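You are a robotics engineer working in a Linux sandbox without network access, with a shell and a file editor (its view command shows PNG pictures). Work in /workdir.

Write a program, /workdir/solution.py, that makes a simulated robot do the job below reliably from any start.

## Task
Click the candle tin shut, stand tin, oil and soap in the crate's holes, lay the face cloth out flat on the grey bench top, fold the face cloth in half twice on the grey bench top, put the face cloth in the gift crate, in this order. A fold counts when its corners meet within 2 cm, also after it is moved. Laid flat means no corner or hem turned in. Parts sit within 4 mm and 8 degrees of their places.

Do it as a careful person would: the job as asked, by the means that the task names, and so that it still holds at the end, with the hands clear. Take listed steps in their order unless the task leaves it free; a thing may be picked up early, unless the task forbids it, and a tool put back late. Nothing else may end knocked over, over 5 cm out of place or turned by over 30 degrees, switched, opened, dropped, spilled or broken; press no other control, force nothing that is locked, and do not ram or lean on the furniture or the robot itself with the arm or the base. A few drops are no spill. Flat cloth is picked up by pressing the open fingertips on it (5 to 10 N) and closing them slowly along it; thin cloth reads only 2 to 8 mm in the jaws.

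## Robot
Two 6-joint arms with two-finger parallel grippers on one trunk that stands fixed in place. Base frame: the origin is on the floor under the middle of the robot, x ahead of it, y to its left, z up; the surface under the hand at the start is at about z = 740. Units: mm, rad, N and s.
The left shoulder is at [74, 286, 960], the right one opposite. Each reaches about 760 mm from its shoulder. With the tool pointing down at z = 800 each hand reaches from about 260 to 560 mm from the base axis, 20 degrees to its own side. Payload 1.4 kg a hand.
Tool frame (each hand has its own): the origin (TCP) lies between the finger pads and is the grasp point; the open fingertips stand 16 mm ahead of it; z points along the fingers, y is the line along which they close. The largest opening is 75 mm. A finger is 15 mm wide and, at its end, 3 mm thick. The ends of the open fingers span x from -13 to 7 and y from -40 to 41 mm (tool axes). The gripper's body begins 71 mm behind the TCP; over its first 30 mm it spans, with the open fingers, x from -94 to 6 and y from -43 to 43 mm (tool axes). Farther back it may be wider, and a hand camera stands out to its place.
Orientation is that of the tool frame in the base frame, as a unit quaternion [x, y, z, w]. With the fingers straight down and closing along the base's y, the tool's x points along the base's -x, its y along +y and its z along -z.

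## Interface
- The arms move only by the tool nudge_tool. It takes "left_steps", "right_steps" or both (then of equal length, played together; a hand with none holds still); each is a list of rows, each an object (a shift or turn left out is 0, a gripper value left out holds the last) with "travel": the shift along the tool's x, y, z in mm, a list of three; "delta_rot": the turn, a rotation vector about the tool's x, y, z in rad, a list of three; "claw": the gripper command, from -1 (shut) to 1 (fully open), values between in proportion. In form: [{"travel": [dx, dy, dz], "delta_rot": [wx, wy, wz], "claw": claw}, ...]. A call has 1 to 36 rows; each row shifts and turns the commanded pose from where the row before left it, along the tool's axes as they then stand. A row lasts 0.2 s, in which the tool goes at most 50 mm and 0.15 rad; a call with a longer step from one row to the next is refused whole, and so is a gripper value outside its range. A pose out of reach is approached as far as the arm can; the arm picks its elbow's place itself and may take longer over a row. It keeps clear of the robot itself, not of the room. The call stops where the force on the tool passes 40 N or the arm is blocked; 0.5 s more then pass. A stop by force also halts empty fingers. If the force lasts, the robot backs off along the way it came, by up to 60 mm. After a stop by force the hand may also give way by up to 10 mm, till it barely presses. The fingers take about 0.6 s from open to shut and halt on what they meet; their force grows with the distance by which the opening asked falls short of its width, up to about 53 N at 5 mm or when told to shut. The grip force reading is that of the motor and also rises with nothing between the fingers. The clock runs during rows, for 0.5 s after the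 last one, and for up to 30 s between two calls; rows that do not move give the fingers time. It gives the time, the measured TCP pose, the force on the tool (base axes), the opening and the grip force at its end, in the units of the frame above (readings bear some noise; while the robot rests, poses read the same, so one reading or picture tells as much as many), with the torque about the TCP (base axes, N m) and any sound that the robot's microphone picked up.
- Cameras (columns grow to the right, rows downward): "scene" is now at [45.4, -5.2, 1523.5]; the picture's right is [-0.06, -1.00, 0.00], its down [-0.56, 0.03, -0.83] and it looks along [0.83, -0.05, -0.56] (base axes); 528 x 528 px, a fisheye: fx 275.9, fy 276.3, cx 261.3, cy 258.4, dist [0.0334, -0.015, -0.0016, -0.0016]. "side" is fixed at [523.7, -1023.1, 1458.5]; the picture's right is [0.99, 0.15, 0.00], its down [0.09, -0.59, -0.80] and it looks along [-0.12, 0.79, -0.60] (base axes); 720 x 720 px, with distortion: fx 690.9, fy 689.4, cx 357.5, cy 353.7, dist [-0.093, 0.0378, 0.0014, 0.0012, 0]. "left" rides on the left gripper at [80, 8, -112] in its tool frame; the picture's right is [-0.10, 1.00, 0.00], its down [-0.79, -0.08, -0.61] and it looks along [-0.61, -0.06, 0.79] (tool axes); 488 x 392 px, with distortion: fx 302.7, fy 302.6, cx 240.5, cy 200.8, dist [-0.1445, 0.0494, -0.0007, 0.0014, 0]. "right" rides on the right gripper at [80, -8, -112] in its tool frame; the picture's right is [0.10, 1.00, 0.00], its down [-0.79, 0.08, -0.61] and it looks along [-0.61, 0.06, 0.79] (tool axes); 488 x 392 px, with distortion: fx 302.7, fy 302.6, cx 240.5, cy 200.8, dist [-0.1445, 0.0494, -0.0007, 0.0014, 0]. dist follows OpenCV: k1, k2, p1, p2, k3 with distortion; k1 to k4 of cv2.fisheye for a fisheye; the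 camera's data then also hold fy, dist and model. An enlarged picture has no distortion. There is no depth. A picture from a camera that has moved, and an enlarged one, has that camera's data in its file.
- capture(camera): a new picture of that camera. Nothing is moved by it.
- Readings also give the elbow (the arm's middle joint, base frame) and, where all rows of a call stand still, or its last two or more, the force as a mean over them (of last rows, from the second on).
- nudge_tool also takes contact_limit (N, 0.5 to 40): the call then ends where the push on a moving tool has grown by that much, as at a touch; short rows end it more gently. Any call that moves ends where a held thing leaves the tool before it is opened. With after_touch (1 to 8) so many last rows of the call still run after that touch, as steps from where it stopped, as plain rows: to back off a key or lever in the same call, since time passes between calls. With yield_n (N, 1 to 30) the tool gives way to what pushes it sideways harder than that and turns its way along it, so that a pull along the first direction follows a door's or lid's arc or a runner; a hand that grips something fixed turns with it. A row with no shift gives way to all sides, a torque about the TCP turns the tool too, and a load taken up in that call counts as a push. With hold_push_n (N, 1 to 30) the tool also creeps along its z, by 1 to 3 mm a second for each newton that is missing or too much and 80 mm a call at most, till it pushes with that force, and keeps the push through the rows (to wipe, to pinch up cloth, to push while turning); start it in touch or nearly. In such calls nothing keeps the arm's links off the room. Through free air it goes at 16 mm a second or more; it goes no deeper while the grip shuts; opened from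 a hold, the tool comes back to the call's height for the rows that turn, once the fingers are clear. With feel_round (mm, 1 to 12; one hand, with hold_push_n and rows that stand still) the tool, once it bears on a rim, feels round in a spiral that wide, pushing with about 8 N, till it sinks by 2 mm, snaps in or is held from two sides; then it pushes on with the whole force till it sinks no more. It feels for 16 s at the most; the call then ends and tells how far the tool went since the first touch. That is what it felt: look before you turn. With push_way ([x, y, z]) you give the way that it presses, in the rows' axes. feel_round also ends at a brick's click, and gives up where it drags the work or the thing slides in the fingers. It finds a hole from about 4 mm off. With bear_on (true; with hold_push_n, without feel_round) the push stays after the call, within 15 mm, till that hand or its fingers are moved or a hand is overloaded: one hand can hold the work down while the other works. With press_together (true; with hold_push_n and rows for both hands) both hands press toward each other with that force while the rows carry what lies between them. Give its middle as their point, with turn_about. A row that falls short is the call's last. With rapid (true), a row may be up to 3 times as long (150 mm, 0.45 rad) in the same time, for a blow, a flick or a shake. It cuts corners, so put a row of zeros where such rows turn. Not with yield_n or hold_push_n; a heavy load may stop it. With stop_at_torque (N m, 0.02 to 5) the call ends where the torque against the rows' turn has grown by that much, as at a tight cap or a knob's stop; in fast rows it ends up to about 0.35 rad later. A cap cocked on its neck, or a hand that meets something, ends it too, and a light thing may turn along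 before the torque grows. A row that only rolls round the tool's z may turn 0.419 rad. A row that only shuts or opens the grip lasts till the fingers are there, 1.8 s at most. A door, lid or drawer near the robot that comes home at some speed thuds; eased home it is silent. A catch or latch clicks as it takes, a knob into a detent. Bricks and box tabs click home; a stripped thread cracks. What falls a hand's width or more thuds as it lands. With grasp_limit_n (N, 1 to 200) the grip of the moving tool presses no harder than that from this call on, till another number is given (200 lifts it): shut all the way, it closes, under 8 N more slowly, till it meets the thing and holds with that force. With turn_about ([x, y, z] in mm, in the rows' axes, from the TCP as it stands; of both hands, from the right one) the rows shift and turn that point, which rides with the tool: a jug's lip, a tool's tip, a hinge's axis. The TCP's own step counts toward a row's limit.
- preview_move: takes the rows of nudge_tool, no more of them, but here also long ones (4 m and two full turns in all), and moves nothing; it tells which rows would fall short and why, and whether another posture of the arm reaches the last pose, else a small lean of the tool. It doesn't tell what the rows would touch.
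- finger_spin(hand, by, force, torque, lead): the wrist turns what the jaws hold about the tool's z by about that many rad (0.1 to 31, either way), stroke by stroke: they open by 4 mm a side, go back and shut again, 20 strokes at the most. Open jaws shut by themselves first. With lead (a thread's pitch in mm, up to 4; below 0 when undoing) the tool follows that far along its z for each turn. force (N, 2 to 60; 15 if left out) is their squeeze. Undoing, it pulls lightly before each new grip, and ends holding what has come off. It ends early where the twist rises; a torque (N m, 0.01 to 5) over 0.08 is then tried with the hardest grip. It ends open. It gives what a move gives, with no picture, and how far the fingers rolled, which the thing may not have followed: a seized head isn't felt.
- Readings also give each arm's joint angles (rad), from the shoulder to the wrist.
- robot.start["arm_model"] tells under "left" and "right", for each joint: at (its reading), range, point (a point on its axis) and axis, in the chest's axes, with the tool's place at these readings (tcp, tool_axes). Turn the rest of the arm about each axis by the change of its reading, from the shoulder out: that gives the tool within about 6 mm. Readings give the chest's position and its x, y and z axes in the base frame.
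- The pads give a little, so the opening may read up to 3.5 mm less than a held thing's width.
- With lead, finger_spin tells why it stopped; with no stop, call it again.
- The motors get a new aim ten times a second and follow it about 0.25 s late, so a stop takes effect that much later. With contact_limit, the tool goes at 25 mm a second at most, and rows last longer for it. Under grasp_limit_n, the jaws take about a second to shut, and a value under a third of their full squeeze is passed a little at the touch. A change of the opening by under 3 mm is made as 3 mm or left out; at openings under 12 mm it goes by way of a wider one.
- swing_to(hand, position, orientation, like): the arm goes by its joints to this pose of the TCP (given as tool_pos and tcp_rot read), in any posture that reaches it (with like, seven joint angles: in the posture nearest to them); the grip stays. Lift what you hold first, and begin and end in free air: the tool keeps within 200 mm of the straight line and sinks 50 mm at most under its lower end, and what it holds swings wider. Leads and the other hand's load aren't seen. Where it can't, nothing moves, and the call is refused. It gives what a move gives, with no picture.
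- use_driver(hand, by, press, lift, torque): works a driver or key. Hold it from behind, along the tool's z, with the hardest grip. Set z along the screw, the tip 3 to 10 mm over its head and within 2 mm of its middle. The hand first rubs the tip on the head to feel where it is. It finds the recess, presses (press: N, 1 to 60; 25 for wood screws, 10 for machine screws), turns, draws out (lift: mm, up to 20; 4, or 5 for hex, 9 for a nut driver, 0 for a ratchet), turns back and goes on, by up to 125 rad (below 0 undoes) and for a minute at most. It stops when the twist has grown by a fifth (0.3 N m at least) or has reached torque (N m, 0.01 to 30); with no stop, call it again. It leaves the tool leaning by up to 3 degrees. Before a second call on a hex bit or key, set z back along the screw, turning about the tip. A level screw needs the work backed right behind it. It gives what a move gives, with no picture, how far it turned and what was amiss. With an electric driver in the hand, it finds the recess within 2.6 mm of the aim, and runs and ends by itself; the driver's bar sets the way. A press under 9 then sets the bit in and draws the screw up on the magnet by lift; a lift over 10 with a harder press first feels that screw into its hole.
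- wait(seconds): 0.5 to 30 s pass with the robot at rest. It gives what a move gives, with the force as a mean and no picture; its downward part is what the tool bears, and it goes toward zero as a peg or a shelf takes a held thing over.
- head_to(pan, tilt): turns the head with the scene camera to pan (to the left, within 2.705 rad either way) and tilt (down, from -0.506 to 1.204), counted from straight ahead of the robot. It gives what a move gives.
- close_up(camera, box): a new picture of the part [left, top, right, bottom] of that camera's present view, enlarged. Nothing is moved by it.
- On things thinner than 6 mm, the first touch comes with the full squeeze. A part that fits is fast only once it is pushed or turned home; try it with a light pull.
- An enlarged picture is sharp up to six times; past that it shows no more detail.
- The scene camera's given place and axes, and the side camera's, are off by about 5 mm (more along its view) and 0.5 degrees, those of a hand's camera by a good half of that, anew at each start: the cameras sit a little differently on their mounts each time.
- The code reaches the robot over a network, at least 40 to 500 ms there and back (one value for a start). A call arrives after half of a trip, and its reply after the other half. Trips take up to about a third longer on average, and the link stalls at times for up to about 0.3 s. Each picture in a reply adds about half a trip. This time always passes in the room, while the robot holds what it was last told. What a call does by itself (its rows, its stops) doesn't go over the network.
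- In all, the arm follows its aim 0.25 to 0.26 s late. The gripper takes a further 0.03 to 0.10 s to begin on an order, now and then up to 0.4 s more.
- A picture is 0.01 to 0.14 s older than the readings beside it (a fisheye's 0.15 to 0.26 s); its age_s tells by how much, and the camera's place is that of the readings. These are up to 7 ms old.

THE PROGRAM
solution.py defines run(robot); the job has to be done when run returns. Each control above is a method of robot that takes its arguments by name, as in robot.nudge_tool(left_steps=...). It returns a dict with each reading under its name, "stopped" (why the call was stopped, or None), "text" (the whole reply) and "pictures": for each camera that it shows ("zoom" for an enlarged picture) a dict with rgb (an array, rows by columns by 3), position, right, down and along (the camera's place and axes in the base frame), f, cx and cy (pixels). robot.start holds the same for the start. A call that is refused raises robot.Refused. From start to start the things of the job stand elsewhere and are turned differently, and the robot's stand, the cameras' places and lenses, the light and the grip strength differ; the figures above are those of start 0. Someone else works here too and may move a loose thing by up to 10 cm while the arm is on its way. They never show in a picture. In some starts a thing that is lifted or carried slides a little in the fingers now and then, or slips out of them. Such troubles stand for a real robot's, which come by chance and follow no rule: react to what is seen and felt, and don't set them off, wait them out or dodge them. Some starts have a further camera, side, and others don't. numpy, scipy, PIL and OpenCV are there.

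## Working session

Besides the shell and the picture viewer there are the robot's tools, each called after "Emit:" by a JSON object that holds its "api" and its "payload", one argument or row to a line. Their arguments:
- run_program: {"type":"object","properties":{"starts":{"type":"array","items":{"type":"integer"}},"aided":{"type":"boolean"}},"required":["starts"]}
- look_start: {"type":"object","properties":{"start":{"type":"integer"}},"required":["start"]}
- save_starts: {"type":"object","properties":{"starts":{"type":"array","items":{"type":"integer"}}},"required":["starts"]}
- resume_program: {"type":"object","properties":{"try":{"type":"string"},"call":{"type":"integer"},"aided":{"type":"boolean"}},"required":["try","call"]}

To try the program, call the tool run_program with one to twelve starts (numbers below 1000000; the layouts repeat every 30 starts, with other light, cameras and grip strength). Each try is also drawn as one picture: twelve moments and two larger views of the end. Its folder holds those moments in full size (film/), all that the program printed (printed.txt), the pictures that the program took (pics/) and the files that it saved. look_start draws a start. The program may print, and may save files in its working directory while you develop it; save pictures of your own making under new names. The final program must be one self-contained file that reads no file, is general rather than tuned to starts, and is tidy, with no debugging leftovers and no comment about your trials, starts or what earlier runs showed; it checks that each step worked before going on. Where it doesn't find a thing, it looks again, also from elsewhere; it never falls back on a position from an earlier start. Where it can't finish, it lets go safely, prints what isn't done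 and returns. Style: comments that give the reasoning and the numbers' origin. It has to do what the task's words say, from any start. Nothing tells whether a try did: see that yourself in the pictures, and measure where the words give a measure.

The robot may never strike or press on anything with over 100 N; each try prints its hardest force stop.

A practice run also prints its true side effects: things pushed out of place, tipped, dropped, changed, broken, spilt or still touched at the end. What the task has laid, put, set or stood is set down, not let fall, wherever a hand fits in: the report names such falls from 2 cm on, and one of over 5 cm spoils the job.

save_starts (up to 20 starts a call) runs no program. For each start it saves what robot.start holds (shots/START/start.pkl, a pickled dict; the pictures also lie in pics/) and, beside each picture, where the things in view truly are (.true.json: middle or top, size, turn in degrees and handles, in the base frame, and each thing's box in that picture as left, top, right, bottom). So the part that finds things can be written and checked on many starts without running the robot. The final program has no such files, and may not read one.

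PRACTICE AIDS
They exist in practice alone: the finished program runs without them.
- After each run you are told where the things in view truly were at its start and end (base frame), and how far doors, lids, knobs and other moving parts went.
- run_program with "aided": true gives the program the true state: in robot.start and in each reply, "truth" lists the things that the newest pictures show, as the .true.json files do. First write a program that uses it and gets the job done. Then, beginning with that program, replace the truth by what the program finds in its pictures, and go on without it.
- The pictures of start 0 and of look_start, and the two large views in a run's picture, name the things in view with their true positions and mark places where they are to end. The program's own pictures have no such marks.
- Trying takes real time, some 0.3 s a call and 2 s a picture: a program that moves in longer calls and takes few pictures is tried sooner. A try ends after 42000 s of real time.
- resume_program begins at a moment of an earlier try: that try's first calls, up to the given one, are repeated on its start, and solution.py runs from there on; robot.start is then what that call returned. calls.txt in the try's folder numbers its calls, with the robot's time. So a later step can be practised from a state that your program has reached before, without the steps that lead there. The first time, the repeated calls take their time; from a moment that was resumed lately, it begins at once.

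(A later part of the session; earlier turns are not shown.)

```bash
cd /workdir && cat src/10_geometry.py src/15_things.py src/30_robot.py
```

```text
from collections import namedtuple
from functools import cached_property, lru_cache
from itertools import permutations, product

import cv2
import numpy as np
from numpy.linalg import inv
from scipy.ndimage import gaussian_filter1d
from scipy.optimize import least_squares
from scipy.spatial.transform import Rotation

# Units are mm, rad and N. Poses are 4 x 4 matrices in the base frame.
TABLE = 740.0                       # the bench top's height, from the task
UP = np.array([0.0, 0.0, 1.0])


class Trouble(Exception):
    """A step that did not work; the caller may look again and retry."""


class NoWay(Trouble):
    """A step for which no move could be planned."""


# ---------------------------------------------------------------- geometry

def turn(axis, angle):
    """Rotation matrices about x (0), y (1) or z (2), for any array of angles."""
    angle = np.asarray(angle, float)
    i, j = (axis + 1) % 3, (axis + 2) % 3
    R = np.zeros(angle.shape + (3, 3))
    R[..., axis, axis] = 1
    R[..., i, i] = R[..., j, j] = np.cos(angle)
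    R[..., j, i] = np.sin(angle)
    R[..., i, j] = -np.sin(angle)
    return R


def pose(p, R=np.eye(3)):
    p = np.asarray(p, float)
    T = np.zeros(np.broadcast_shapes(p.shape[:-1], R.shape[:-2]) + (4, 4))
    T[..., :3, :3], T[..., :3, 3], T[..., 3, 3] = R, p, 1
    return T


def standing(xy, yaw=0.0, z=TABLE):
    """The pose of an upright thing whose foot is at xy."""
    return pose(at_height(xy, z), turn(2, yaw))


def shifted(T, by):
    return pose(T[..., :3, 3] + by, T[..., :3, :3])


def apply(T, points):
    return np.asarray(points, float) @ np.swapaxes(T[..., :3, :3], -1, -2) + (
        T[..., None, :3, 3] if T.ndim > 2 else T[:3, 3])


def rotvec(R):
    return Rotation.from_matrix(R).as_rotvec()


def rotmat(v):
    angle = norm(v)[..., None, None]
    K = np.cross(np.eye(3), unit(v)[..., None, :])
    return np.eye(3) + np.sin(angle) * K + (1 - np.cos(angle)) * K @ K


def wrap(angle, period=2 * np.pi):
    return (angle + period / 2) % period - period / 2


def unit(v):
    return v / (np.linalg.norm(v, axis=-1, keepdims=True) + 1e-12)


def norm(v):
    return np.linalg.norm(v, axis=-1)


def bearing(v):
    return np.arctan2(v[..., 1], v[..., 0])


def heading(angle):
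    return np.stack([np.cos(angle), np.sin(angle)], -1)


def cross2(a, b):
    return a[..., 0] * b[..., 1] - a[..., 1] * b[..., 0]


def at_height(xy, z):
    xy = np.asarray(xy, float)[..., :2]
    return np.concatenate([xy, np.broadcast_to(z, xy.shape[:-1])[..., None]], -1)


def yaw_of(T):
    return bearing(T[..., :2, 0])


def lean_of(T):
    """The angle between a thing's own z and the vertical."""
    return np.arccos(np.clip(T[2, 2], -1, 1))


FINGERS_DOWN = np.diag([-1.0, 1.0, -1.0])


def tool(azimuth, tilt=0.0, lean=0.0):
    """A hand's orientation: fingers down, camera behind and looking towards `azimuth`; then the
    fingertips swung forward by `tilt` (the jaws stay level) and to the left by `lean`."""
    return turn(2, azimuth) @ turn(1, -np.asarray(tilt)) @ turn(0, lean) @ FINGERS_DOWN


def tool_angles(R):
    M = R @ FINGERS_DOWN
    return np.array([np.arctan2(M[1, 0], M[0, 0]), np.arcsin(M[2, 0]), np.arctan2(M[2, 1], M[2, 2])])


# -------------------------------------------------------------- kinematics
# Link sizes and joint ranges are those of robot.start["arm_model"], taken at the posture with the
# upper arm upright and the fingers down. `side` is +1 for the left arm and -1 for the right.
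UPPER_ARM = 264.0
FOREARM = np.array([245.0, 0.0, 60.0])
WRIST_DROP = 74.0                           # from the wrist's pitch axis to its centre
WRIST_TO_TCP = np.array([-44.0, 0.0, -166.3])
# The elbow is straight at 0.24 rad; stopping at 0.42 keeps away from that singularity.
JOINT_RANGE = np.array([[-2.583, 3.019], [-1.536, 2.059], [0.42, 3.054],
                        [-1.536, 1.536], [0.035, 3.107], [-2.059, 2.059]])


def arm_base(side):
    return np.array([60.0, 300.0 * side, 960.0])


def forward(side, q):
    """The poses of shoulder, elbow, forearm's end and TCP at the joint angles q."""
    q = np.moveaxis(np.asarray(q, float), -1, 0)
    base = pose(arm_base(side), turn(2, -side * q[0]))
    shoulder = base @ pose([20, 0, 0], turn(1, q[1]))
    elbow = shoulder @ pose([0, 0, UPPER_ARM], turn(1, q[2] - np.pi / 2))
    wrist = elbow @ pose(FOREARM, turn(1, q[3] - np.pi / 2))
    flange = wrist @ pose([0, 0, -WRIST_DROP], turn(0, side * (q[4] - np.pi / 2)) @ turn(2, side * q[5]))
    return shoulder, elbow, wrist, flange @ pose(WRIST_TO_TCP, FINGERS_DOWN)


def inverse(side, T):
    """Joint angles for TCP poses, elbow up. Out of reach, the elbow's angle leaves its range."""
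    R = T[..., :3, :3] @ FINGERS_DOWN
    centre = T[..., :3, 3] - R @ WRIST_TO_TCP - arm_base(side)
    swing = bearing(centre)
    M = turn(2, -swing) @ R
    pitch = np.arctan2(M[..., 0, 2], M[..., 2, 2])
    out = norm(centre[..., :2]) - 20 + WRIST_DROP * np.sin(pitch)
    up = centre[..., 2] + WRIST_DROP * np.cos(pitch)
    a, b, wanted = UPPER_ARM, norm(FOREARM), np.hypot(out, up)
    d = np.clip(wanted, 20, a + b - 1e-6)
    q1 = np.pi / 2 - np.arctan2(up, out) - np.arccos((a * a + d * d - b * b) / (2 * a * d))
    q2 = np.pi + np.arctan2(FOREARM[2], FOREARM[0]) - np.arccos((a * a + b * b - d * d) / (2 * a * b))
    q2 = q2 - np.maximum(wanted - d, 0) / 1000
    return np.stack([-side * swing, q1, q2, pitch - q1 - q2 + np.pi,
                     np.pi / 2 + side * np.arcsin(np.clip(-M[..., 1, 2], -1, 1)),
                     side * np.arctan2(M[..., 1, 0], M[..., 1, 1])], -1)


# ------------------------------------------------------------------ shapes
# The gripper in its tool frame: the task's figures, with the finger's taper read off a side view.
# A finger's front edge is at x = 6; by height z, where its back edge lies and how thick it is.
FINGER_Z = np.array([-66.0, -56.0, -44.0, -32.0, -10.0, 16.0])
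FINGER_BACK = np.array([-94.0, -94.0, -62.0, -48.0, -28.0, -6.0])
FINGER_THICK = np.array([25.0, 25.0, 21.0, 16.0, 7.0, 3.0])
FINGERTIP = 16.0
WIDE_OPEN = 75.0


@lru_cache
def hand_spheres(side, opening):
    """Spheres (x, y, z, radius) that cover the hand, in the tool frame."""
    rows = []
    for z in (14.5, 7, -2, -12, -22, -33, -45, -56):
        back, thick = np.interp(z, FINGER_Z, FINGER_BACK), np.interp(z, FINGER_Z, FINGER_THICK)
        r = thick / 2
        for x in np.linspace(6 - r, back + r, max(2, int((6 - back) / max(thick, 7)) + 1)):
            rows += [(x, s * (opening / 2 + r), z, r) for s in (-1, 1)]
    rows += [(x, y, -77, 14) for x in (-6, -31, -56, -82) for y in (-31, -10, 10, 31)]
    rows += [(-44, 0, z, 31) for z in (-105, -135, -165)] + [(-80, 0, -98, 18)]
    rows += [(x, 6 * side, -119, 8) for x in (0, 20, 40, 60)] + [(84, 8 * side, -118, 19)]
    return np.array(rows)


def hand_hulls(opening):
    """The corners of convex pieces that cover the hand, in the tool frame."""
    hulls = [[(x, y, z) for x in (6, -94) for y in (-45, 45) for z in (-68, -101)]]
    for side in (-1, 1):
        slices = [[(x, side * (opening / 2 + y), z) for x in (6, back) for y in (0, thick)]
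                  for z, back, thick in zip(FINGER_Z, FINGER_BACK, FINGER_THICK)]
        hulls += [a + b for a, b in zip(slices, slices[1:])]
    return np.array(hulls, float)


def moved_spheres(T, spheres):
    centres = apply(T, spheres[:, :3])
    return np.concatenate([centres, np.broadcast_to(spheres[:, 3:], centres.shape[:-1] + (1,))], -1)


def link_spheres(side, T):
    """Spheres that cover the upper arm (the first four), the forearm and the wrist's motors."""
    shoulder, elbow, wrist, _ = forward(side, inverse(side, T))
    upper = np.array([(0, 0, z, 40) for z in (60, 130, 200, 264)], float)
    fore = np.array([(x, 0, 55, 42) for x in (30, 85, 140, 195, 245)], float)
    motors = np.array([(20, 0, -30, 42), (60, 0, -74, 38), (80, 0, -74, 36)], float)
    return np.concatenate([moved_spheres(shoulder, upper), moved_spheres(elbow, fore),
                           moved_spheres(wrist, motors)], -2)


def solid(T, x=(0, 0), y=(0, 0), z=(0, 0), radius=0.0):
    """An upright box with rounded sides, given by its extents in the frame T; with extents of
    zero in x and y it is a cylinder."""
    centre = apply(T, [np.mean(x), np.mean(y), 0])
    return np.array([centre[0], centre[1], yaw_of(T), (x[1] - x[0]) / 2, (y[1] - y[0]) / 2, radius,
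                     centre[2] + z[0], centre[2] + z[1]])


def distance(points, solids):
    """From each point to the nearest of the solids; below zero inside one."""
    nearest = np.full(points.shape[:-1], 1e4)
    for x, y, yaw, half_x, half_y, radius, low, high in solids:
        dx, dy, c, s = points[..., 0] - x, points[..., 1] - y, np.cos(yaw), np.sin(yaw)
        a, b = abs(c * dx + s * dy) - half_x, abs(c * dy - s * dx) - half_y
        a = np.hypot(np.maximum(a, 0), np.maximum(b, 0)) + np.minimum(np.maximum(a, b), 0) - radius
        b = np.maximum(low - points[..., 2], points[..., 2] - high)
        nearest = np.minimum(nearest, np.hypot(np.maximum(a, 0), np.maximum(b, 0))
                             + np.minimum(np.maximum(a, b), 0))
    return nearest


def gap(spheres, solids):
    return (distance(spheres[..., :3], solids) - spheres[..., 3]).min(-1)


def gap_between(a, b):
    """The least gap between two sets of spheres."""
    p, q = a[..., :3], b[..., :3]
    d2 = (p ** 2).sum(-1)[..., :, None] + (q ** 2).sum(-1)[..., None, :] - 2 * p @ np.swapaxes(q, -1, -2)
    return (np.sqrt(abs(d2)) - a[..., :, None, 3] - b[..., None, :, 3]).min((-1, -2))


# The robot's own shoulder plate and mast, measured in its head camera's picture.
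OWN_BODY = [solid(np.eye(4), (-65, 162), (-402, 402), (850, 895)),
            solid(pose([-30, 0, 0]), z=(895, 1500), radius=30)]


# ------------------------------------------------------------------ things

def ring(radius, z, at=(0, 0), n=48):
    return at_height(at + radius * heading(np.arange(n) * 2 * np.pi / n), z)


def rectangle(half_x, half_y, z, at=(0, 0)):
    return at_height(at + np.array([(-1, -1), (1, -1), (1, 1), (-1, 1)]) * (half_x, half_y), z)


def rounded_cube(size, r):
    grid = np.stack(np.meshgrid(*[(0, 0.4, 1)] * 3), -1).reshape(-1, 3)[1:]
    corner = size / 2 - r + r * unit(grid)
    return np.vstack([corner * (a, b, c) for a in (-1, 1) for b in (-1, 1) for c in (-1, 1)]) + UP * size / 2


def along_loop(corners, spacing):
    """Evenly spaced points on a closed polygon, and its direction at each."""
    sides = np.roll(corners, -1, 0) - corners
    ends = np.cumsum(norm(sides))
    n = max(int(ends[-1] / spacing), 8)
    at = (np.arange(n) + 0.5) * ends[-1] / n
    i = np.searchsorted(ends, at)
    return corners[i] + sides[i] - unit(sides[i]) * (ends[i] - at)[:, None], unit(sides[i])


class Thing:
    """A rigid thing; its frame is at the middle of its foot. `hulls` are its convex pieces, which
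    make its outline in a picture, and `lines` the closed edges that may show within that outline."""

    def __init__(self, name, colour, hulls, lines=(), square=False, glass=False):
        self.name, self.colour, self.hulls, self.lines = name, colour, hulls, lines
        self.square, self.glass = square, glass
        corners = np.vstack(hulls)
        self.radius, self.height = corners[:, 0].max(), corners[:, 2].max()
        self.middle = UP * self.height / 2

    def bodies(self, T):
        return [apply(T, hull) for hull in self.hulls]

    def solids(self, T):
        r = self.radius
        if self.square:
            return [solid(T, (-r, r), (-r, r), (0, self.height))]
        if lean_of(T) > 0.6:
            return [solid(standing(T[:2, 3], bearing(T[:2, 2]), T[2, 3]), (0, self.height), (-r, r), (-r, r))]
        return [solid(T, z=(0, self.height), radius=r)]

    def spheres(self):
        reach = self.radius * (1.3 if self.square else 1.0) - 3
        centres = np.vstack([ring(reach, z, n=12) for z in (3, self.height / 2, self.height - 3)])
        return np.c_[centres, np.full(len(centres), 3.0)]


class Crate(Thing):
    """The crate's x points from the cloth's bay to the block with the holes."""
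    X, Y, RIM, WALL, FLOOR = 142.0, 102.0, 40.0, 6.0, 5.0
    BLOCK_X, BLOCK_TOP = 60.0, 22.0

    def __init__(self):
        x, y, w, top = self.X, self.Y, self.WALL, self.BLOCK_TOP
        block = rectangle((x - w - self.BLOCK_X) / 2, y - w, top, ((x - w + self.BLOCK_X) / 2, 0))
        lines = [rectangle(x, y, self.RIM), rectangle(x - w, y - w, self.RIM), block,
                 ring(27.75, top, HOLES["tin"]), ring(14.75, top, HOLES["oil"]),
                 rectangle(17.8, 17.8, top, HOLES["soap"])]
        super().__init__("crate", "wood", [np.vstack([rectangle(x, y, 0), lines[0]])], lines)

    def solids(self, T):
        x, y, w, high = self.X, self.Y, self.WALL, (0, self.RIM)
        return [solid(T, (-x, x), (-y, y), (0, self.FLOOR)),
                solid(T, (self.BLOCK_X, x), (-y, y), (0, self.BLOCK_TOP)),
                solid(T, (-x, w - x), (-y, y), high), solid(T, (x - w, x), (-y, y), high),
                solid(T, (-x, x), (-y, w - y), high), solid(T, (-x, x), (y - w, y), high)]


# All sizes, and the holes' places in the crate's frame, were measured in enlarged pictures.
# The holes leave 0.75 mm all round each thing.
HOLES = {"tin": np.array([98.0, 60.0]), "oil": np.array([98.0, -7.0]), "soap": np.array([98.0, -66.0])}
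CRATE = Crate()
BAY = np.array([(CRATE.BLOCK_X - CRATE.X + CRATE.WALL) / 2, 0.0, CRATE.FLOOR])
LID_SEAT = 40.0                     # the height of the lid's rim on the shut tin
TIN_BODY = np.vstack([ring(26.1, 0), ring(26.85, 0.8), ring(26.85, 40.3)])
LID_SKIN = np.vstack([ring(27.7, 0), ring(27.7, 12.1), ring(26.8, 13.0)])
LID = Thing("lid", "copper", [LID_SKIN])
OPEN_TIN = Thing("open tin", "copper", [TIN_BODY, np.vstack([ring(25.8, 40), ring(25.8, 49.5)])], [ring(23.85, 50)])
TIN = Thing("tin", "copper", [TIN_BODY, LID_SKIN + UP * LID_SEAT])
OIL = Thing("oil", "blue", [np.vstack([ring(12.8, 0), ring(13.8, 1), ring(13.8, 51), ring(8.3, 60)]),
                            np.vstack([ring(9.65, 62), ring(9.65, 75.1), ring(8.8, 76)])], glass=True)
SOAP = Thing("soap", "green", [rounded_cube(34, 2.1)], square=True)
BENCH = np.array([265.0, 540.0])    # half its depth and length; its frame's x points to the wall
BENCH_TOP = Thing("bench", "grey", [rectangle(*BENCH, 0)])


# --------------------------------------------------------------- the robot
ROW_TRAVEL, ROW_TURN, CALL_ROWS = 44.0, 0.135, 36       # a little under a row's limits
CLEARANCE = 22.0                                        # kept from everything on the way


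def slight(x):
    """The pose made of a small shift x[:3] and turn x[3:]."""
    return pose(x[..., :3], rotmat(x[..., 3:]))


def slightness(T):
    return np.concatenate([T[..., :3, 3], rotvec(T[..., :3, :3])], -1)


def between(A, B, n):
    """n poses in a straight line from A (left out) to B."""
    s = np.arange(1, n + 1)[:, None] / n
    return pose(A[:3, 3] + s * (B - A)[:3, 3], A[:3, :3] @ rotmat(s * rotvec(A[:3, :3].T @ B[:3, :3])))


def rows_needed(A, B, step):
    return np.maximum(norm((B - A)[..., :3, 3]) / step,
                      norm(rotvec(np.swapaxes(A[..., :3, :3], -1, -2) @ B[..., :3, :3])) / ROW_TURN)


def claw_for(opening):
    return float(np.clip(2 * opening / WIDE_OPEN - 1, -1, 1))


class Arm:
    """What an arm's motors read and where it truly is. The two differ by `errors`: an offset of
    each joint (6), a shift of the arm's foot (3) and a shift and turn of its camera (6)."""

    def __init__(self, name, side, start):
        self.name, self.side, self.errors = name, side, np.zeros(15)
        self.note(start)
        self.lens = start["pictures"][name]
        self.given_mount = inv(self.read) @ camera_pose(self.lens)
        self.held, self.grip = None, None       # a thing in the fingers, and its pose in the tool frame

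    def note(self, reply):
        self.read = pose(reply[self.name + "_tool_pos"], Rotation.from_quat(reply[self.name + "_tcp_rot"]).as_matrix())
        self.opening, self.force = reply[self.name + "_grip_width"], np.array(reply[self.name + "_force"])

    def true(self, read, errors):
        return shifted(forward(self.side, inverse(self.side, read) + errors[:6])[-1], errors[6:9])

    def joints(self, T):
        """The readings at which the TCP is truly at T."""
        return inverse(self.side, shifted(T, -self.errors[6:9])) - self.errors[:6]

    def at_joints(self, q):
        return shifted(forward(self.side, q + self.errors[:6])[-1], self.errors[6:9])

    @property
    def T(self):
        return self.true(self.read, self.errors)

    @property
    def mount(self):
        return self.given_mount @ slight(self.errors[9:])

    @property
    def rest(self):
        """Beside the robot, where the arm hides nothing from the head camera."""
        way = 1.4 * self.side
        return pose(arm_base(self.side) + at_height(200 * heading(way), 40), tool(way, 0.1))

    def slack(self, T):
        """How far (rad) the joints stay from their stops at T; below zero it is out of reach."""
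        q = self.joints(T)
        return np.minimum(q - JOINT_RANGE[:, 0], JOINT_RANGE[:, 1] - q).min(-1)

    def hand(self, opening=None):
        """Spheres that cover the hand and what it holds, in the tool frame."""
        spheres = hand_spheres(self.side, self.opening if opening is None else opening)
        return np.vstack([spheres, moved_spheres(self.grip, self.held.spheres())]) if self.held else spheres

    def links(self, T):
        return link_spheres(self.side, shifted(T, -self.errors[6:9])) + np.r_[self.errors[6:9], 0]

    def body(self, T, opening=None):
        return np.concatenate([self.links(T), moved_spheres(T, self.hand(opening))], -2)


class Rig:
    """The robot, and what it knows of the room: the bench, and the places of the things on it."""

    def __init__(self, robot):
        self.robot = robot
        self.arms = [Arm("left", 1, robot.start), Arm("right", -1, robot.start)]
        self.head_error, self.head_picture = np.zeros(6), None
        self.bench, self.places, self.cloth = None, {}, []
        self.lid_on, self.tin_shut, self.heard = False, False, ""
        self.crate_home = None                  # where the crate stood before it was slid
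        self.time, self.truth, self.start = 0.0, robot.start.get("truth"), robot.start  #D
        DEBUG["rig"] = self  #D

    def other(self, arm):
        return self.arms[arm is self.arms[0]]

    def note(self, reply):
        for arm in self.arms:
            arm.note(reply)
        self.heard += str(reply.get("heard", ""))
        self.time, self.reply, self.truth = reply["time_s"], reply, reply.get("truth")  #D
        return reply

    # Pictures

    def picture(self, camera, box=None):
        if box is None:
            reply = self.robot.capture(camera=camera)
        else:
            reply = self.robot.close_up(camera=camera, box=[float(b) for b in box])
        self.truth = reply.get("truth")  #D
        return reply["pictures"][camera if box is None else "zoom"]

    def head_view(self, picture):
        return View(picture, camera_pose(picture) @ slight(self.head_error), self.bench)

    def overview(self):
        self.head_picture = self.picture("scene")
        return self.head_view(self.head_picture)

    def close_view(self, point, half):
        """The head camera's enlarged picture of `half` mm all round a point."""
        return self.head_view(self.picture("scene", self.head_view(self.head_picture).box(point, half)))

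    def hand_view(self, arm, box=None):
        picture = self.picture(arm.name, box)
        arm.read = camera_pose(picture) @ inv(arm.given_mount)
        return View(picture, arm.T @ arm.mount, self.bench, [apply(arm.T, h) for h in hand_hulls(arm.opening)])

    def hand_close_view(self, arm, point, half):
        """A hand camera's enlarged picture of `half` mm all round a point."""
        return self.hand_view(arm, View(arm.lens, arm.T @ arm.mount).box(point, half))

    # Room

    def furniture(self):
        x, y = BENCH
        return [solid(self.bench, (-x, x), (-y, y), (-60, 0)), self.wall()]

    def wall(self):
        """It stands right behind the bench."""
        return solid(self.bench, (BENCH[0], 900), (-2000, 2000), (-700, 900))

    def things(self, but=()):
        return [s for thing, T in self.places.items() if thing not in but for s in thing.solids(T)]

    def room(self, arm, T, opening=None, beside=None, solids=None):
        """The least gap that an arm, with its TCP at T, keeps from the room (or the given solids),
        the robot's body and the other arm (whose TCP is at `beside`)."""
        body, other = arm.body(T, opening), self.other(arm)
        solids = self.furniture() + self.things() + self.cloth if solids is None else solids
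        gaps = [gap(body, solids), gap(body[..., 4:, :], OWN_BODY), gap_between(body[..., :3, :], body[..., 12:, :]),
                apart(arm, T, other, other.T if beside is None else beside, opening)]
        return np.min(gaps, 0)

    # Motion

    def play(self, tracks, claws=None, **options):
        """Takes each hand through its true poses, one a row. Tells whether the robot stopped early."""
        steps = {}
        for arm, track in tracks.items():
            aims = np.concatenate([arm.read[None], forward(arm.side, arm.joints(np.asarray(track)))[-1]])
            moves = inv(aims[:-1]) @ aims[1:]
            steps[arm.name + "_steps"] = rows = [
                {"travel": m[:3, 3].tolist(), "delta_rot": rotvec(m[:3, :3]).tolist()} for m in moves]
            for row, claw in zip(rows, [] if claws is None else claws):
                if claw is not None:
                    row["claw"] = float(claw)
        for first in range(0, len(rows), CALL_ROWS):
            reply = self.note(self.robot.nudge_tool(
                **{key: value[first:first + CALL_ROWS] for key, value in steps.items()}, **options))
            short = [key for key in reply if "out of reach" in key]
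            if reply["stopped"] or short:
                log("   stop:", (reply["stopped"] or "")[:90], short, apart(self.arms[0], self.arms[0].T, self.arms[1], self.arms[1].T))  #D
                return True
        return False

    def move(self, goals, step=ROW_TRAVEL, opening=None, rest=0, **options):
        """Takes each hand in straight lines through its goal or list of goals, `step` mm a row,
        and lets it rest for so many rows. Tells whether the robot stopped early."""
        ways = {arm: np.concatenate([arm.T[None], np.reshape(goal, (-1, 4, 4))]) for arm, goal in goals.items()}
        counts = np.ceil(np.max([rows_needed(w[:-1], w[1:], step) for w in ways.values()], 0) + 1e-6).astype(int)
        tracks = {arm: np.concatenate([between(A, B, n) for A, B, n in zip(w, w[1:], counts)] + [w[-1:]] * rest)
                  for arm, w in ways.items()}
        return self.play(tracks, [None if opening is None else claw_for(opening)], **options)

    def still(self, arms, claws, **options):
        """Rows that only work the fingers, or push."""
        rows = [{} if claw is None else {"claw": float(claw)} for claw in claws]
        return self.note(self.robot.nudge_tool(**{arm.name + "_steps": rows for arm in arms}, **options))

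    def route(self, arm, start, goal, opening, beside):
        """Joint angles that lead to a goal, clear of everything; the shortest of straight, raised
        and random ways, or None. Near its ends a way may be as tight as they are."""
        ends = np.array([start, goal])
        low, high = JOINT_RANGE.T
        q0, q1 = arm.joints(ends)
        rng = np.random.default_rng(0)

        def raised(T, up):
            return np.clip(arm.joints(shifted(T, UP * up)), low + 0.05, high - 0.05)

        ways = [[q0, raised(start, a), raised(goal, b), q1] for a in (0, 40, 90, 150) for b in (0, 40, 90, 150)]
        for _ in range(80):
            a, b = raised(start, rng.uniform(0, 90)), raised(goal, rng.uniform(0, 90))
            via = a + (b - a) * rng.uniform(0.2, 0.8) + rng.normal(0, 0.3, 6) - (0, 0.3, 0, 0, 0, 0)
            ways.append([q0, a, np.clip(via, low + 0.05, high - 0.05), b, q1])
        tight = np.minimum(self.room(arm, ends, opening, beside), CLEARANCE) - 2
        fallback, shortfall = None, CLEARANCE / 2
        for way in sorted(ways, key=lambda w: norm(np.diff(w, axis=0) * (3, 3, 2, 1, 1, 1)).sum()):
            fine = np.vstack([np.linspace(a, b, int(abs(b - a).max() / 0.02) + 2) for a, b in zip(way, way[1:])])
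            T = arm.at_joints(fine[::2])
            wanted = (tight[:, None] + 0.3 * norm(T[:, :3, 3] - ends[:, None, :3, 3])).min(0)
            room = self.room(arm, T, opening, beside)
            short = (np.minimum(wanted, CLEARANCE) - room).max()
            if short <= 0:
                return fine
            if short < shortfall and room.min() >= min(tight.min(), CLEARANCE / 2):
                fallback, shortfall = fine, short
        return fallback

    def timed(self, arm, q, rows=0, step=ROW_TRAVEL):
        """One pose a row along joint angles, over at least so many rows."""
        T = arm.at_joints(q)
        gone = np.r_[0, np.cumsum(rows_needed(T[:-1], T[1:], step) + 1e-9)]
        at = np.linspace(0, gone[-1], max(rows, int(gone[-1]) + 1) + 1)[1:]
        return arm.at_joints(np.stack([np.interp(at, gone, column) for column in q.T], -1))

    def together(self, goals, opening, step):
        """Tracks on which both hands go to their goals at once, or None."""
        ways = {arm: self.route(arm, arm.T, T, opening, self.other(arm).rest) for arm, T in goals.items()}
        if any(q is None for q in ways.values()):
            return None
        rows = max(len(self.timed(arm, q, 0, step)) for arm, q in ways.items())
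        (a, A), (b, B) = tracks = [(arm, self.timed(arm, q, rows, step)) for arm, q in ways.items()]
        gaps = apart(a, np.r_[a.T[None], A], b, np.r_[b.T[None], B], opening)
        return [dict(tracks)] if gaps.min() > min(CLEARANCE, gaps[0] - 3, gaps[-1] - 3) else None

    def in_turn(self, legs, opening, step):
        """Tracks for a list of (arm, goal), one after the other, or None."""
        at, batches = {arm: arm.T for arm in self.arms}, []
        for arm, goal in legs:
            other = self.other(arm)
            if apart(arm, goal, other, at[other], opening) < 3:
                return None
            q = self.route(arm, at[arm], goal, opening, at[other])
            if q is None:
                return None
            at[arm] = goal
            batches.append({arm: self.timed(arm, q, 0, step)})
        return batches

    def travel(self, goals, opening=None, step=ROW_TRAVEL):
        """Takes hands to their goals through free air: together where they keep apart, else in
        turn, and with a hand that is in the way sent to its rest first."""
        goals = {arm: T for arm, T in goals.items() if rows_needed(arm.T, T, step) > 0.3 or opening is not None}
        if not goals:
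            return
        width = max([arm.opening for arm in goals] + [opening or 0])
        orders = [list(legs) for legs in permutations(goals.items())]
        orders += [[(self.other(legs[0][0]), self.other(legs[0][0]).rest)] + legs for legs in orders]
        batches = self.together(goals, width, step) if len(goals) == 2 else None
        for legs in orders:
            batches = batches or self.in_turn(legs, width, step)
        if not batches:
            raise Trouble("no clear way for the arms")
        for tracks in batches:
            if self.play(tracks, [claw_for(opening)] if opening is not None and set(tracks) <= set(goals) else None):
                raise Trouble("an arm was stopped on its way")

    def park(self, *arms):
        self.travel({arm: arm.rest for arm in arms or self.arms})


def apart(a, A, b, B, opening=None):
    """The gap between two arms with their TCPs at A and B. Their links count as 25 mm thicker,
    since the robot itself halts arms that come near each other."""
    def body(arm, T, hand):
        return np.concatenate([arm.links(T) + (0, 0, 0, 12.5), moved_spheres(T, hand)], -2)

    shape = np.broadcast_shapes(A.shape, B.shape)
    A, B = (np.broadcast_to(T, shape).reshape(-1, 4, 4) for T in (A, B))
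    rough = np.array([(-15, 0, -35, 95), (-50, 0, -100, 75), (65, 0, -118, 48)])
    gaps = gap_between(body(a, A, rough), body(b, B, rough))
    for i in np.nonzero(gaps < CLEARANCE)[0]:
        gaps[i] = gap_between(body(a, A[i], a.hand(opening)), body(b, B[i], b.hand(opening)))
    return gaps.reshape(shape[:-2])
```

```bash
cd /workdir && cat src/55_cloth_sight.py src/60_cloth_moves.py
```

```text
# -------------------------------------------------------- seeing the cloth
CLOTH = 296.0                       # the length of its side, measured lying flat
LAYER = 6.0                         # how much each layer adds to a stack's height

# A corner of the outline: its place, the directions of the two edges that leave it (the cloth lies
# anticlockwise of the first), their angle, how much it looks like a real one, and where it is on the rim.
Corner = namedtuple("Corner", "xy first second angle merit index")


def fitted_line(points):
    centre = points.mean(0)
    return centre, np.linalg.svd(points - centre, full_matrices=False)[2][0]


def crossing(a, b):
    return a[0] + a[1] * cross2(b[0] - a[0], b[1]) / (cross2(a[1], b[1]) + 1e-9)


def cloth_mask(view):
    """The cloth's pixels; they end where its colour has fallen to half."""
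    pink = view.mask("pink") & view.over_bench(120)
    found, labels = blobs(cv2.morphologyEx(pink.astype(np.uint8), cv2.MORPH_OPEN, np.ones((3, 3))))
    if not found or found[0][0] < 60:
        raise Trouble("the cloth is not to be seen")
    pink, strength = labels == found[0][2], view.tones[1]
    nearby = cv2.dilate(np.minimum(strength, np.median(strength[pink])) * pink, np.ones((5, 5)))
    found, labels = blobs(pink & (strength > 0.5 * nearby))
    return labels == found[0][2]


def border(mask):
    """The smoothed outline of a mask's largest part."""
    contours = cv2.findContours(mask.astype(np.uint8), cv2.RETR_EXTERNAL, cv2.CHAIN_APPROX_NONE)[0]
    return gaussian_filter1d(max(contours, key=len)[:, 0].astype(float), 1.5, axis=0, mode="wrap")


class Outline:
    """The cloth in plan, for a stack of so many layers. `rim` runs anticlockwise round it, a point
    every 2 mm. Its foot lies where the picture's outline, cast on its bottom and on its top, overlaps."""

    def __init__(self, view, layers=1, floor=TABLE):
        self.view, self.mask = view, cloth_mask(view)
        contour = border(self.mask)
        self.whole = view.within(contour, 2).all()
        casts = [view.on_level(contour, floor + z)[:, :2] for z in (1, layers * LAYER - 1)]
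        low = casts[0].min(0) - 5
        shape = np.ceil(np.minimum(casts[0].max(0) + 5 - low, 1000) * 2).astype(int)[::-1]
        foot, top = [cv2.fillPoly(np.zeros(shape, np.uint8), [np.int32((cast - low) * 16)], 1, shift=3) for cast in casts]
        rim = border(foot & top) / 2 + low
        twice = cross2(rim, np.roll(rim, -1, 0))
        self.area = abs(twice.sum()) / 2
        self.centre = twice @ (rim + np.roll(rim, -1, 0)) / (3 * twice.sum())
        self.rim = along_loop(rim if twice.sum() > 0 else rim[::-1], 2.0)[0]

    def solids(self):
        """Boxes round five slices of it: a low skirt each, and a core as high as a loose heap."""
        _, size, yaw = cv2.minAreaRect(self.rim.astype(np.float32))
        frame = standing(self.centre, np.radians(yaw + 90 * (size[1] > size[0])))
        x, y, _ = apply(inv(frame), at_height(self.rim, TABLE)).T
        cuts, boxes = np.linspace(x.min(), x.max(), 6), []
        for low, high in zip(cuts, cuts[1:]):
            across = y[(x >= low - 1) & (x <= high + 1)]
            boxes.append(solid(frame, (low, high), (across.min(), across.max()), (0, 16)))
            if np.ptp(across) > 36:
                boxes.append(solid(frame, np.clip((low, high), cuts[0] + 15, cuts[-1] - 15),
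                                   (across.min() + 15, across.max() - 15), (0, 45)))
        return boxes

    def along(self, first, last):
        return self.rim[np.arange(first, last + 1) % len(self.rim)]

    @cached_property
    def relief(self):
        """How fast the shade changes within the cloth (a share per mm); zero where it lies flat."""
        scale = self.view.scale(at_height(self.centre, TABLE))
        inner = (depth_in(self.mask) > 3 * scale).astype(np.float32)
        shade = np.log(self.view.tones[2] + 0.05)
        shade = cv2.GaussianBlur(shade * inner, (0, 0), 2 * scale) / (cv2.GaussianBlur(inner, (0, 0), 2 * scale) + 1e-6)
        return np.hypot(*np.gradient(shade)) * scale * (depth_in(self.mask) > 5 * scale)

    def roughness(self, xy, radius):
        around = xy + np.concatenate([ring(r, 0, n=24)[:, :2] for r in np.arange(3, radius, 3)])
        return np.percentile(self.view.sample(self.relief, self.view.pixels(at_height(around, TABLE + LAYER))), 95)

    @cached_property
    def corners(self):
        """A real corner is pointed, has straight edges, and mostly lies flat; a fold's end is round."""
        ahead, behind = np.roll(self.rim, -11, 0) - self.rim, np.roll(self.rim, 11, 0) - self.rim
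        bend = wrap(bearing(ahead) - bearing(-behind))
        peaks = (bend > 0.6) & (bend >= np.max([np.roll(bend, k) for k in range(-10, 11)], 0))
        found = []
        for i in np.nonzero(peaks)[0]:
            sides = [self.along(i + 4, i + 20), self.along(i - 20, i - 4)[::-1]]
            lines = [fitted_line(side) for side in sides]
            first, second = [way * np.sign(way @ (side[-1] - side[0])) for (_, way), side in zip(lines, sides)]
            angle, apex = (bearing(second) - bearing(first)) % (2 * np.pi), crossing(*lines)
            near = self.along(i - 6, i + 6)
            point = near[np.argmin(near @ unit(first + second))]
            blunt = norm(apex - point) * np.sin(angle / 2)
            wavy = max(cross2(side - centre, way).std() for side, (centre, way) in zip(sides, lines))
            rough = self.roughness(point + 30 * unit(first + second), 28)
            merit = norm(point - self.centre) / 60 - blunt / 3 - wavy / 2 - min(rough / 0.03, 1) - 4 * max(angle - 1.7, 0)
            found.append(Corner(point + 1.5 * unit(apex - point), first, second, angle, merit, i))
            DEBUG.setdefault("feat", {})[i] = (blunt, wavy, rough)  #D
        return found

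    @cached_property
    def quad(self):
        """Where on the rim its four outermost corners are, anticlockwise."""
        yaw = np.radians(cv2.minAreaRect(self.rim.astype(np.float32))[2])
        return np.argmax(heading(yaw + np.pi / 4 + np.arange(4) * np.pi / 2) @ self.rim.T, 1)

    def edge(self, first, last):
        """The rim between two of its points."""
        return self.along(first, first + (last - first) % len(self.rim))

    @cached_property
    def edges(self):
        return [self.edge(a, b) for a, b in zip(self.quad, np.roll(self.quad, -1))]

    @cached_property
    def sides(self):
        return np.array([norm(edge[-1] - edge[0]) for edge in self.edges])

    def lies_flat(self, slack=14):
        """A corner or hem turned in, or a pleat, would shorten a side or cost area."""
        points = self.rim[self.quad]
        square = [any(norm(c.xy - p) < 8 and abs(c.angle - np.pi / 2) < 0.3 for c in self.corners) for p in points]
        return (self.whole and all(square) and self.area > 0.96 * CLOTH ** 2 and self.sides.min() > CLOTH - slack
                and abs(norm(points[0] - points[2]) - norm(points[1] - points[3])) < 2 * slack)


def look_at_cloth(rig, layers=1, floor=TABLE):
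    """The cloth's outline, with both arms out of the way."""
    rig.park()
    rig.note(rig.robot.wait(seconds=0.5))
    rough = Outline(rig.overview())
    low, high = rough.rim.min(0), rough.rim.max(0)
    outline = Outline(rig.close_view(at_height((low + high) / 2, TABLE), norm(rough.rim - (low + high) / 2).max() + 45),
                      layers, floor)
    rig.cloth = outline.solids()
    show_cloth(rig, outline)  #D
    return outline


def lying_corner(view, guess, ahead, aside, top=LAYER):
    """Where a corner that lies on the bench is, within 25 mm of a guess. `ahead` and `aside` point out
    of the cloth across its two edges, and `top` is its thickness. A hidden edge stays as guessed."""
    mask, corner, steps = cloth_mask(view), np.array(guess, float), np.arange(-25, 25, 0.5)
    for out, along in ((ahead, aside), (aside, ahead)) * 2:
        # An edge that faces the camera shows its foot against the bench, one that faces away its top.
        z = TABLE + (1.0 if (view.eye[:2] - corner) @ out > 0 else top)
        across = corner - np.arange(6, 34, 3)[:, None, None] * along + steps[:, None] * out
        pixels = view.pixels(at_height(across, z))
        cloth = view.sample(mask, pixels) > 0.5
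        bench = (view.sample(view.screened, pixels) == 0) & view.within(pixels) & ~cloth
        ends = [np.nonzero(row)[0][-1] for row in cloth if row.any()]
        ends = [k for k, row in zip(ends, bench[cloth.any(1)]) if row[k + 1:k + 7].sum() == 6]
        if len(ends) >= 3:
            corner += out * np.median(steps[ends[:5]])
    return corner


# ------------------------------------------------------ carrying the cloth
# Most work on the cloth is one kind of move: pinch it, lift it, and draw it down onto a site.
# The pinches ride in a frame whose x points from them to the cloth's body.

# Its place in that frame, at the start and once the cloth hangs, the hand's possible orientations
# in it (each with a cost), and the opening to begin with: 30 mm gathers one layer, 60 mm all.
Pinch = namedtuple("Pinch", "at spread grips opening")
Hold = namedtuple("Hold", "pinch R")
HOVER = 75.0
GRIPPED = 1.2                       # empty jaws read under 1 mm, cloth 2 mm or more
RELEASE = 30.0                      # an opening that frees four layers
QUARTER = np.pi / 2


def closing_along(line, cost=0.0):
    return [(tool(line + QUARTER), cost), (tool(line - QUARTER), cost)]


def fingertips(T):
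    return T[..., :3, 3] + FINGERTIP * T[..., :3, 2]


def reaching(arm, tips, R, free=1.0, swing=0.0, step=0.04):
    """Poses with the fingertips at `tips`, swung outward from the orientation R as the reach needs
    (else by `swing`), and their cost, which is infinite out of reach. Unless `free`, the jaws stay level."""
    hinge, jaws = at_height(heading(bearing(tips - arm_base(arm.side)) - np.pi / 2), 0), R[..., 1]
    level = jaws * (jaws * hinge).sum(-1, keepdims=True)
    swings = np.arange(-0.32, 1.3, step)
    R = rotmat(unit(level + np.asarray(free)[..., None] * (hinge - level))[..., None, :] * swings[:, None]) @ R[..., None, :, :]
    T = pose(tips[..., None, :] - FINGERTIP * R[..., 2] + 6 * abs(R[..., 2:, 0]) * UP, R)      # the tip is 12 mm wide
    lowest = apply(T, [(100, 0, -105), (-94, 45, -56), (-94, -45, -56)])[..., 2].min(-1)     # camera and body
    cost = np.where((arm.slack(T) > 0.1) & (lowest > TABLE + 18), abs(swings - np.asarray(swing)[..., None]), np.inf)
    return np.take_along_axis(T, cost.argmin(-1)[..., None, None, None], -3)[..., 0, :, :], cost.min(-1)


def stations(frame, rows):
    """Poses from rows of x, height, yaw and the angle by which the fingers point towards +x."""
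    x, height, yaw, over = np.array([tuple(row) + (0, 0)[:4 - len(row)] for row in rows], float).T
    return frame[..., None, :, :] @ pose(np.c_[x, 0 * x, height], turn(2, yaw) @ turn(1, -over))


def course(start, lift, site, lay):
    """Frames in small steps up from the start and down onto the site, and how many lead up to over the site."""
    keys = np.concatenate([stations(start, lift), stations(site, lay)])
    pieces = [between(A, B, int(rows_needed(A, B, 22)) + 1) for A, B in zip(keys, keys[1:])]
    return np.concatenate(pieces), sum(map(len, pieces[:len(lift)]))


def holding(arm, frames, at, R, free=1.0, swing=0.0, step=0.04):
    """The poses and costs of a hand that rides in the frames."""
    tips = (frames @ np.concatenate([at_height(at, 0), np.ones(np.shape(at)[:-1] + (1,))], -1)[..., None])[..., :3, 0]
    swing = swing * np.minimum((tips[..., 2] - TABLE) / 250, 1)
    return reaching(arm, tips, frames[..., :3, :3] @ R, free, swing, step)


def downward(arms):
    """Straight down in the tools' axes, as a way to push. Two hands share one."""
    return unit(-sum(arm.T[2, :3] for arm in arms)).tolist()


def closing(arms):
    """Gripper commands that shut the fingers slowly, by 5 mm a row."""
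    return [claw_for(w) for w in np.r_[np.arange(max(arm.opening for arm in arms) - 5, 8, -5), 0]]


def free_sites(rig, footprint, run, count=900, clearance=22):
    """Frames on the bench in which the points of `footprint` lie on it, clear of its edges, of
    the things and of the robot's shoulder plate, which would hide them. `run` are points that the
    hanging cloth passes."""
    rng, n = np.random.default_rng(2), 40000
    sites = rig.bench @ pose(at_height(rng.uniform(-BENCH, BENCH, (n, 2)), 0), turn(2, rng.uniform(-np.pi, np.pi, n)))
    sites = sites[np.min([norm(sites[:, :2, 3] - arm_base(side)[:2]) for side in (1, -1)], 0) < 720]
    for points, edge in ((footprint, 14), (run, -25)):
        sites = sites[(BENCH - abs(apply(inv(rig.bench) @ sites, at_height(points, 0))[..., :2])).min((1, 2)) > edge]
    for points, plate in ((footprint, 45), (run, 25)):
        spots = apply(sites, at_height(np.vstack([points, along_loop(np.array(points, float), 30)[0]]), 10))
        sites = sites[((distance(spots + 120 * UP, OWN_BODY) > plate)
                       & (distance(spots, [rig.wall()]) > 22) & (distance(spots, rig.things()) > clearance)).all(-1)]
    return sites[:count]


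class Carry:
    """A planned move of the cloth: which hand holds where, and the poses that it goes through."""

    def __init__(self, rig, holds, start, lift, site, lay, swing=0.0):
        self.rig, self.holds, self.start, self.site = rig, holds, start, site
        self.frames, self.top = course(start, [(0, 8)] + lift, site, lay)
        progress = np.clip(np.arange(len(self.frames)) / self.top, 0, 1)[:, None]
        free = np.maximum.accumulate(np.clip((self.frames[:, 2, 3] - TABLE - 15) / 60, 0, 1))
        self.tracks, self.down, self.feasible = {}, {}, True
        for arm, (pinch, R) in holds.items():
            at = pinch.at + progress ** 3 * np.subtract(pinch.spread, pinch.at)
            self.tracks[arm], cost = holding(arm, self.frames, at, R, free, swing)
            # Hands that lean towards each other come in from their own sides.
            at = pinch.at - np.outer([40, 15, 0], R[:2, 2])
            self.down[arm], reach = holding(arm, stations(start, [(0, HOVER), (0, 35), (0, 0)]), at, R,
                                            np.array([1, 0.3, 0]))
            self.feasible &= np.isfinite(cost.sum() + reach.sum())

    def clear(self):
        """Whether the arms keep clear of everything but the bench."""
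        rig = self.rig
        ways = {arm: np.concatenate([self.down[arm], self.tracks[arm][::2], self.tracks[arm][-1:]]) for arm in self.holds}
        for arm, way in ways.items():
            other, solids = rig.other(arm), rig.things() + [rig.wall()]
            beside = ways.get(other, np.broadcast_to(other.rest, way.shape))
            for part, opening in ((slice(3), self.holds[arm].pinch.opening), (slice(3, None), 36.0)):
                if rig.room(arm, way[part], opening, beside[part], solids).min() < 7:
                    return False
        return True

    def pinch(self):
        """Presses the open fingertips on the cloth and closes them along it, as the task says.
        A miss is tried again, a little wider and firmer."""
        rig, arms = self.rig, list(self.holds)
        for attempt in range(3):
            opening = min(self.holds[arms[0]].pinch.opening + 5 * attempt, WIDE_OPEN)
            push = dict(hold_push_n=(8 if opening < 50 else 9) + attempt)
            rig.move({arm: [self.down[arm][1], shifted(self.down[arm][2], UP * (5 + opening / 7))] for arm in arms},
                     16, opening)
            trace(rig, "down")  #D
            settle = 5
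            for _ in range(4):      # cloth that slips under a fingertip may end the call early
                if not rig.still(arms, [None] * settle + closing(arms), push_way=downward(arms), **push)["stopped"]:
                    break
                settle = 0
            for arm in arms:  #D
                log("pinch", attempt, opening, arm.name, fmt(arm.T), "off", fingertips(arm.T) - fingertips(self.down[arm][2]), "w", arm.opening, arm.force)  #D
            arms = [arm for arm in arms if arm.opening < GRIPPED]
            if not arms:
                return
            rig.move({arm: shifted(arm.T, UP * 15) for arm in arms}, 10)
        raise Trouble("the cloth could not be pinched")

    def follow(self, first, last):
        """Goes along a part of the tracks; after a stop, on from the nearest pose. Cloth that one
        hand loses early is put back, so that it keeps its shape."""
        for _ in range(4):
            stopped = self.rig.move({arm: track[first:last] for arm, track in self.tracks.items()}, 30)
            first += np.argmin(sum(norm(track[first:last, :3, 3] - arm.T[:3, 3]) for arm, track in self.tracks.items()))
            lost = [arm.opening < GRIPPED for arm in self.holds]
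            if any(lost) and first < self.top:
                self.rig.move({arm: track[first::-1] for arm, track in self.tracks.items()}, 30)
            if all(lost) or any(lost) and first < self.top:
                raise Trouble("the cloth slipped out")
            if not stopped:
                return
        raise Trouble("the cloth could not be carried on")

    def let_go(self, drift=(0, 0, 0), opening=36.0):
        """Opens the fingers while they drift on, apart and up, which draws out what the pinches had gathered."""
        rig, tracks = self.rig, {}
        for arm in self.holds:
            outward = unit(arm.T[:3, 3] - rig.other(arm).T[:3, 3]) * (1, 1, 0) * (len(self.holds) - 1)
            by = np.array(drift) @ [self.site[:3, 0], outward, UP] + UP * abs(arm.T[2, 1]) * opening / 2
            keys = [arm.T]
            for tips in fingertips(arm.T) + np.array([by, by + 20 * UP, by + HOVER * UP + 20 * outward]):
                T, cost = reaching(arm, tips, keys[-1][:3, :3])
                keys.append(shifted(T, tips - fingertips(T)) if cost < 0.35 else keys[-1])
            tracks[arm] = np.concatenate([between(A, B, n) for A, B, n in zip(keys, keys[1:], (6, 3, 4))])
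        rig.play(tracks, [claw_for(w) for w in np.linspace(max(arm.opening for arm in tracks) + 5, opening, 5)])

    def run(self, drift=(0, 0, 0), opening=36.0, aim=lambda: None):
        self.rig.travel({arm: down[0] for arm, down in self.down.items()}, max(h.pinch.opening for h in self.holds.values()))
        try:
            self.pinch()
            trace(self.rig, "pinched")  #D
            self.follow(0, 5)       # a poor pinch fails on the first centimetres
            self.follow(5, len(self.frames))
            aim()
            trace(self.rig, "laid")  #D
        finally:
            self.let_go(drift, opening)


def plan_carry(rig, start, pinches, lift, sites, costs, lay, swing=0.0):
    """The cheapest clear Carry, or None. `lift` is its way up from the frame `start`, `lay` its way
    down onto one of the sites, each of which has a cost of its own."""
    near, far = stations(start, [(0, 0), lift[-1]]), stations(sites, [lay[0], lay[-1]])
    plans = []
    for arms in permutations(rig.arms, len(pinches)):
        choices = []
        for arm, pinch in zip(arms, pinches):
            options = []
            for R, penalty in pinch.grips:
                first = holding(arm, near, pinch.at, R, np.array([0, 1]), swing)[1]
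                if np.isfinite(first.sum()):
                    last = holding(arm, far, pinch.spread, R, 1.0, swing, 0.16)[1]
                    options.append((Hold(pinch, R), penalty + first[0] + last @ (0.3, 1)))
            choices.append(options)
        for chosen in product(*choices):
            total = costs + sum(cost for _, cost in chosen)
            if len(arms) == 2:      # the left hand stays on the left, or nearly
                left = np.sign(arms[0].side * pinches[0].at[1])
                across = np.minimum(left * sites[:, 1, 1], left * start[1, 1])
                total = total + np.where(across < -0.35, np.inf, np.maximum(-across, 0))
            best = np.argsort(total)[:np.isfinite(total).sum()]
            plans += [(total[i], dict(zip(arms, [hold for hold, _ in chosen])), sites[i])
                      for i in best[[k * k for k in range(10) if k * k < len(best)]]]
    for total, holds, site in sorted(plans, key=lambda plan: plan[0])[:60]:
        carry = Carry(rig, holds, start, lift, site, lay, swing)
        if carry.feasible and carry.clear():
            carry.cost = total
            return carry


class Scoop(Carry):
    """A move of the folded cloth, held by its faces. A pinch from above rolls its layers against
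    each other; here the hand leans far over and its lower finger slides under the edge instead."""

    def __init__(self, rig, arm, R, start, opening, lean, slide):
        self.rig, self.arm, self.R, self.start, self.opening = rig, arm, R, start, opening
        self.holds = {arm: None}
        self.gape = (opening / 2 + 3) * heading(lean)       # from the lower fingertip to midway between both
        self.way_in = self.riding(stations(start, [tuple(tip + self.gape) + (0, lean)
                                                   for tip in np.array([(-30, 70), (-14, 6), (slide, 0)])]))
        self.shut = (slide + self.gape[0], self.gape[1], 0, lean)

    def riding(self, frames):
        T = frames @ pose(-FINGERTIP * self.R[:, 2], self.R)
        return shifted(T, 6 * abs(T[..., 2:3, 0]) * UP)      # the tip is 12 mm wide

    def lead(self, lift, site, lay):
        """Plans the way on from the grip."""
        self.frames, self.top = course(self.start, lift, site, lay)
        self.site, self.tracks = site, {self.arm: self.riding(self.frames)}
        return self

    def way_out(self, T):
        back = np.sign(0.1 - T[:3, 2] @ self.site[:3, 0]) * self.site[:3, 0]
        return shifted(T, np.array([0 * UP, 22 * back + 14 * UP, 40 * back + 60 * UP]))

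    def ways(self):
        track = self.tracks[self.arm]
        return (self.way_in, self.opening), (track[::2], 8.0), (self.way_out(track[-1]), RELEASE)

    def slack(self):
        return min(self.arm.slack(way).min() for way, _ in self.ways())

    def clear(self):
        rig, arm = self.rig, self.arm
        for way, opening in self.ways():
            hand = arm.hand(opening)
            if (rig.room(arm, way, opening, rig.other(arm).rest, rig.things() + [rig.wall()]).min() < 3
                    or gap(moved_spheres(way, hand[hand[:, 2] < -20]), rig.furniture()).min() < 3):
                return False
        return True

    def pinch(self):
        rig, arm = self.rig, self.arm
        rig.travel({arm: self.way_in[0]}, self.opening)
        rig.move({arm: self.way_in[1]}, 16)
        by = (self.way_in[2] - self.way_in[1])[:3, 3] * (1, 1, 0)
        track = np.concatenate([[arm.T] * 6, between(arm.T, shifted(arm.T, by), int(norm(by) / 4.5))])
        trace(rig, "down")  #D
        rig.play({arm: track}, hold_push_n=2.0, push_way=downward([arm]))
        trace(rig, "slid")  #D
        rig.still([arm], closing([arm]))
        if arm.opening < GRIPPED:
            raise Trouble("the cloth's edge could not be taken up")

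    def let_go(self):
        """Opens the fingers and draws them out backward."""
        arm, way = self.arm, self.way_out(self.arm.T)
        track = np.concatenate([[arm.T] * 4] + [between(A, B, 4) for A, B in zip(way, way[1:])])
        self.rig.play({arm: track}, [claw_for(w) for w in np.linspace(min(arm.opening + 5, RELEASE), RELEASE, 4)])


def plan_scoop(rig, start, sites, lift, lay, opening, lean, slide):
    """The clear Scoop that keeps its joints the farthest from their stops, or None."""
    plans = []
    for arm, way, tilt in product(rig.arms, (QUARTER, -QUARTER), (-0.2, 0, 0.25, 0.5, 0.75)):
        def scoop():
            return Scoop(rig, arm, tool(way, tilt), start, opening, lean, slide)
        if arm.slack(scoop().way_in).min() > 0.08:
            for site in sites:
                plan = scoop().lead([scoop().shut] + lift, site, lay)
                plan.cost = 0.3 * abs(tilt) - min(plan.slack(), 0.4)
                plans += [plan] * int(plan.slack() > 0.08)
    return next((plan for plan in sorted(plans, key=lambda plan: plan.cost) if plan.clear()), None)


def cheapest(plans):
    return min(filter(None, plans), key=lambda carry: carry.cost, default=None)


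def stroke(rig, spot, by, level, push=2.5):
    """Slides the top layer, which lies `level` above the bench, with the tips of the shut fingers."""
    tips = at_height([spot, spot, spot + by, spot + by], TABLE + level + np.array([55, 3, 3, 55]))
    plans = []
    for arm, swerve in product(rig.arms, np.arange(-1.6, 1.7, 0.4)):
        way, cost = reaching(arm, tips, tool(bearing(tips[0] - arm_base(arm.side)) + swerve))
        if np.isfinite(cost.sum()) and rig.room(arm, way, 0.0, rig.other(arm).rest, rig.things() + [rig.wall()]).min() > 4:
            plans.append((cost[1] + 0.1 * abs(swerve) + norm(arm.T[:3, 3] - tips[0]) / 3000, arm, way))
    if not plans:
        raise Trouble("no hand can stroke the cloth there")
    _, arm, way = min(plans, key=lambda plan: plan[0])
    rig.travel({arm: way[0]}, 0.0)
    rig.move({arm: way[1]}, 16)
    end = shifted(arm.T, at_height(by, 0))
    track = np.concatenate([[arm.T] * 4, between(arm.T, end, int(norm(by) / 4) + 2), [end]])
    rig.play({arm: track}, hold_push_n=push, push_way=downward([arm]))
    log("stroke", arm.name, "by", by, "went", fingertips(arm.T) - tips[1], arm.force)  #D
    rig.move({arm: [shifted(arm.T, UP * 15), way[3]]}, 15)
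```

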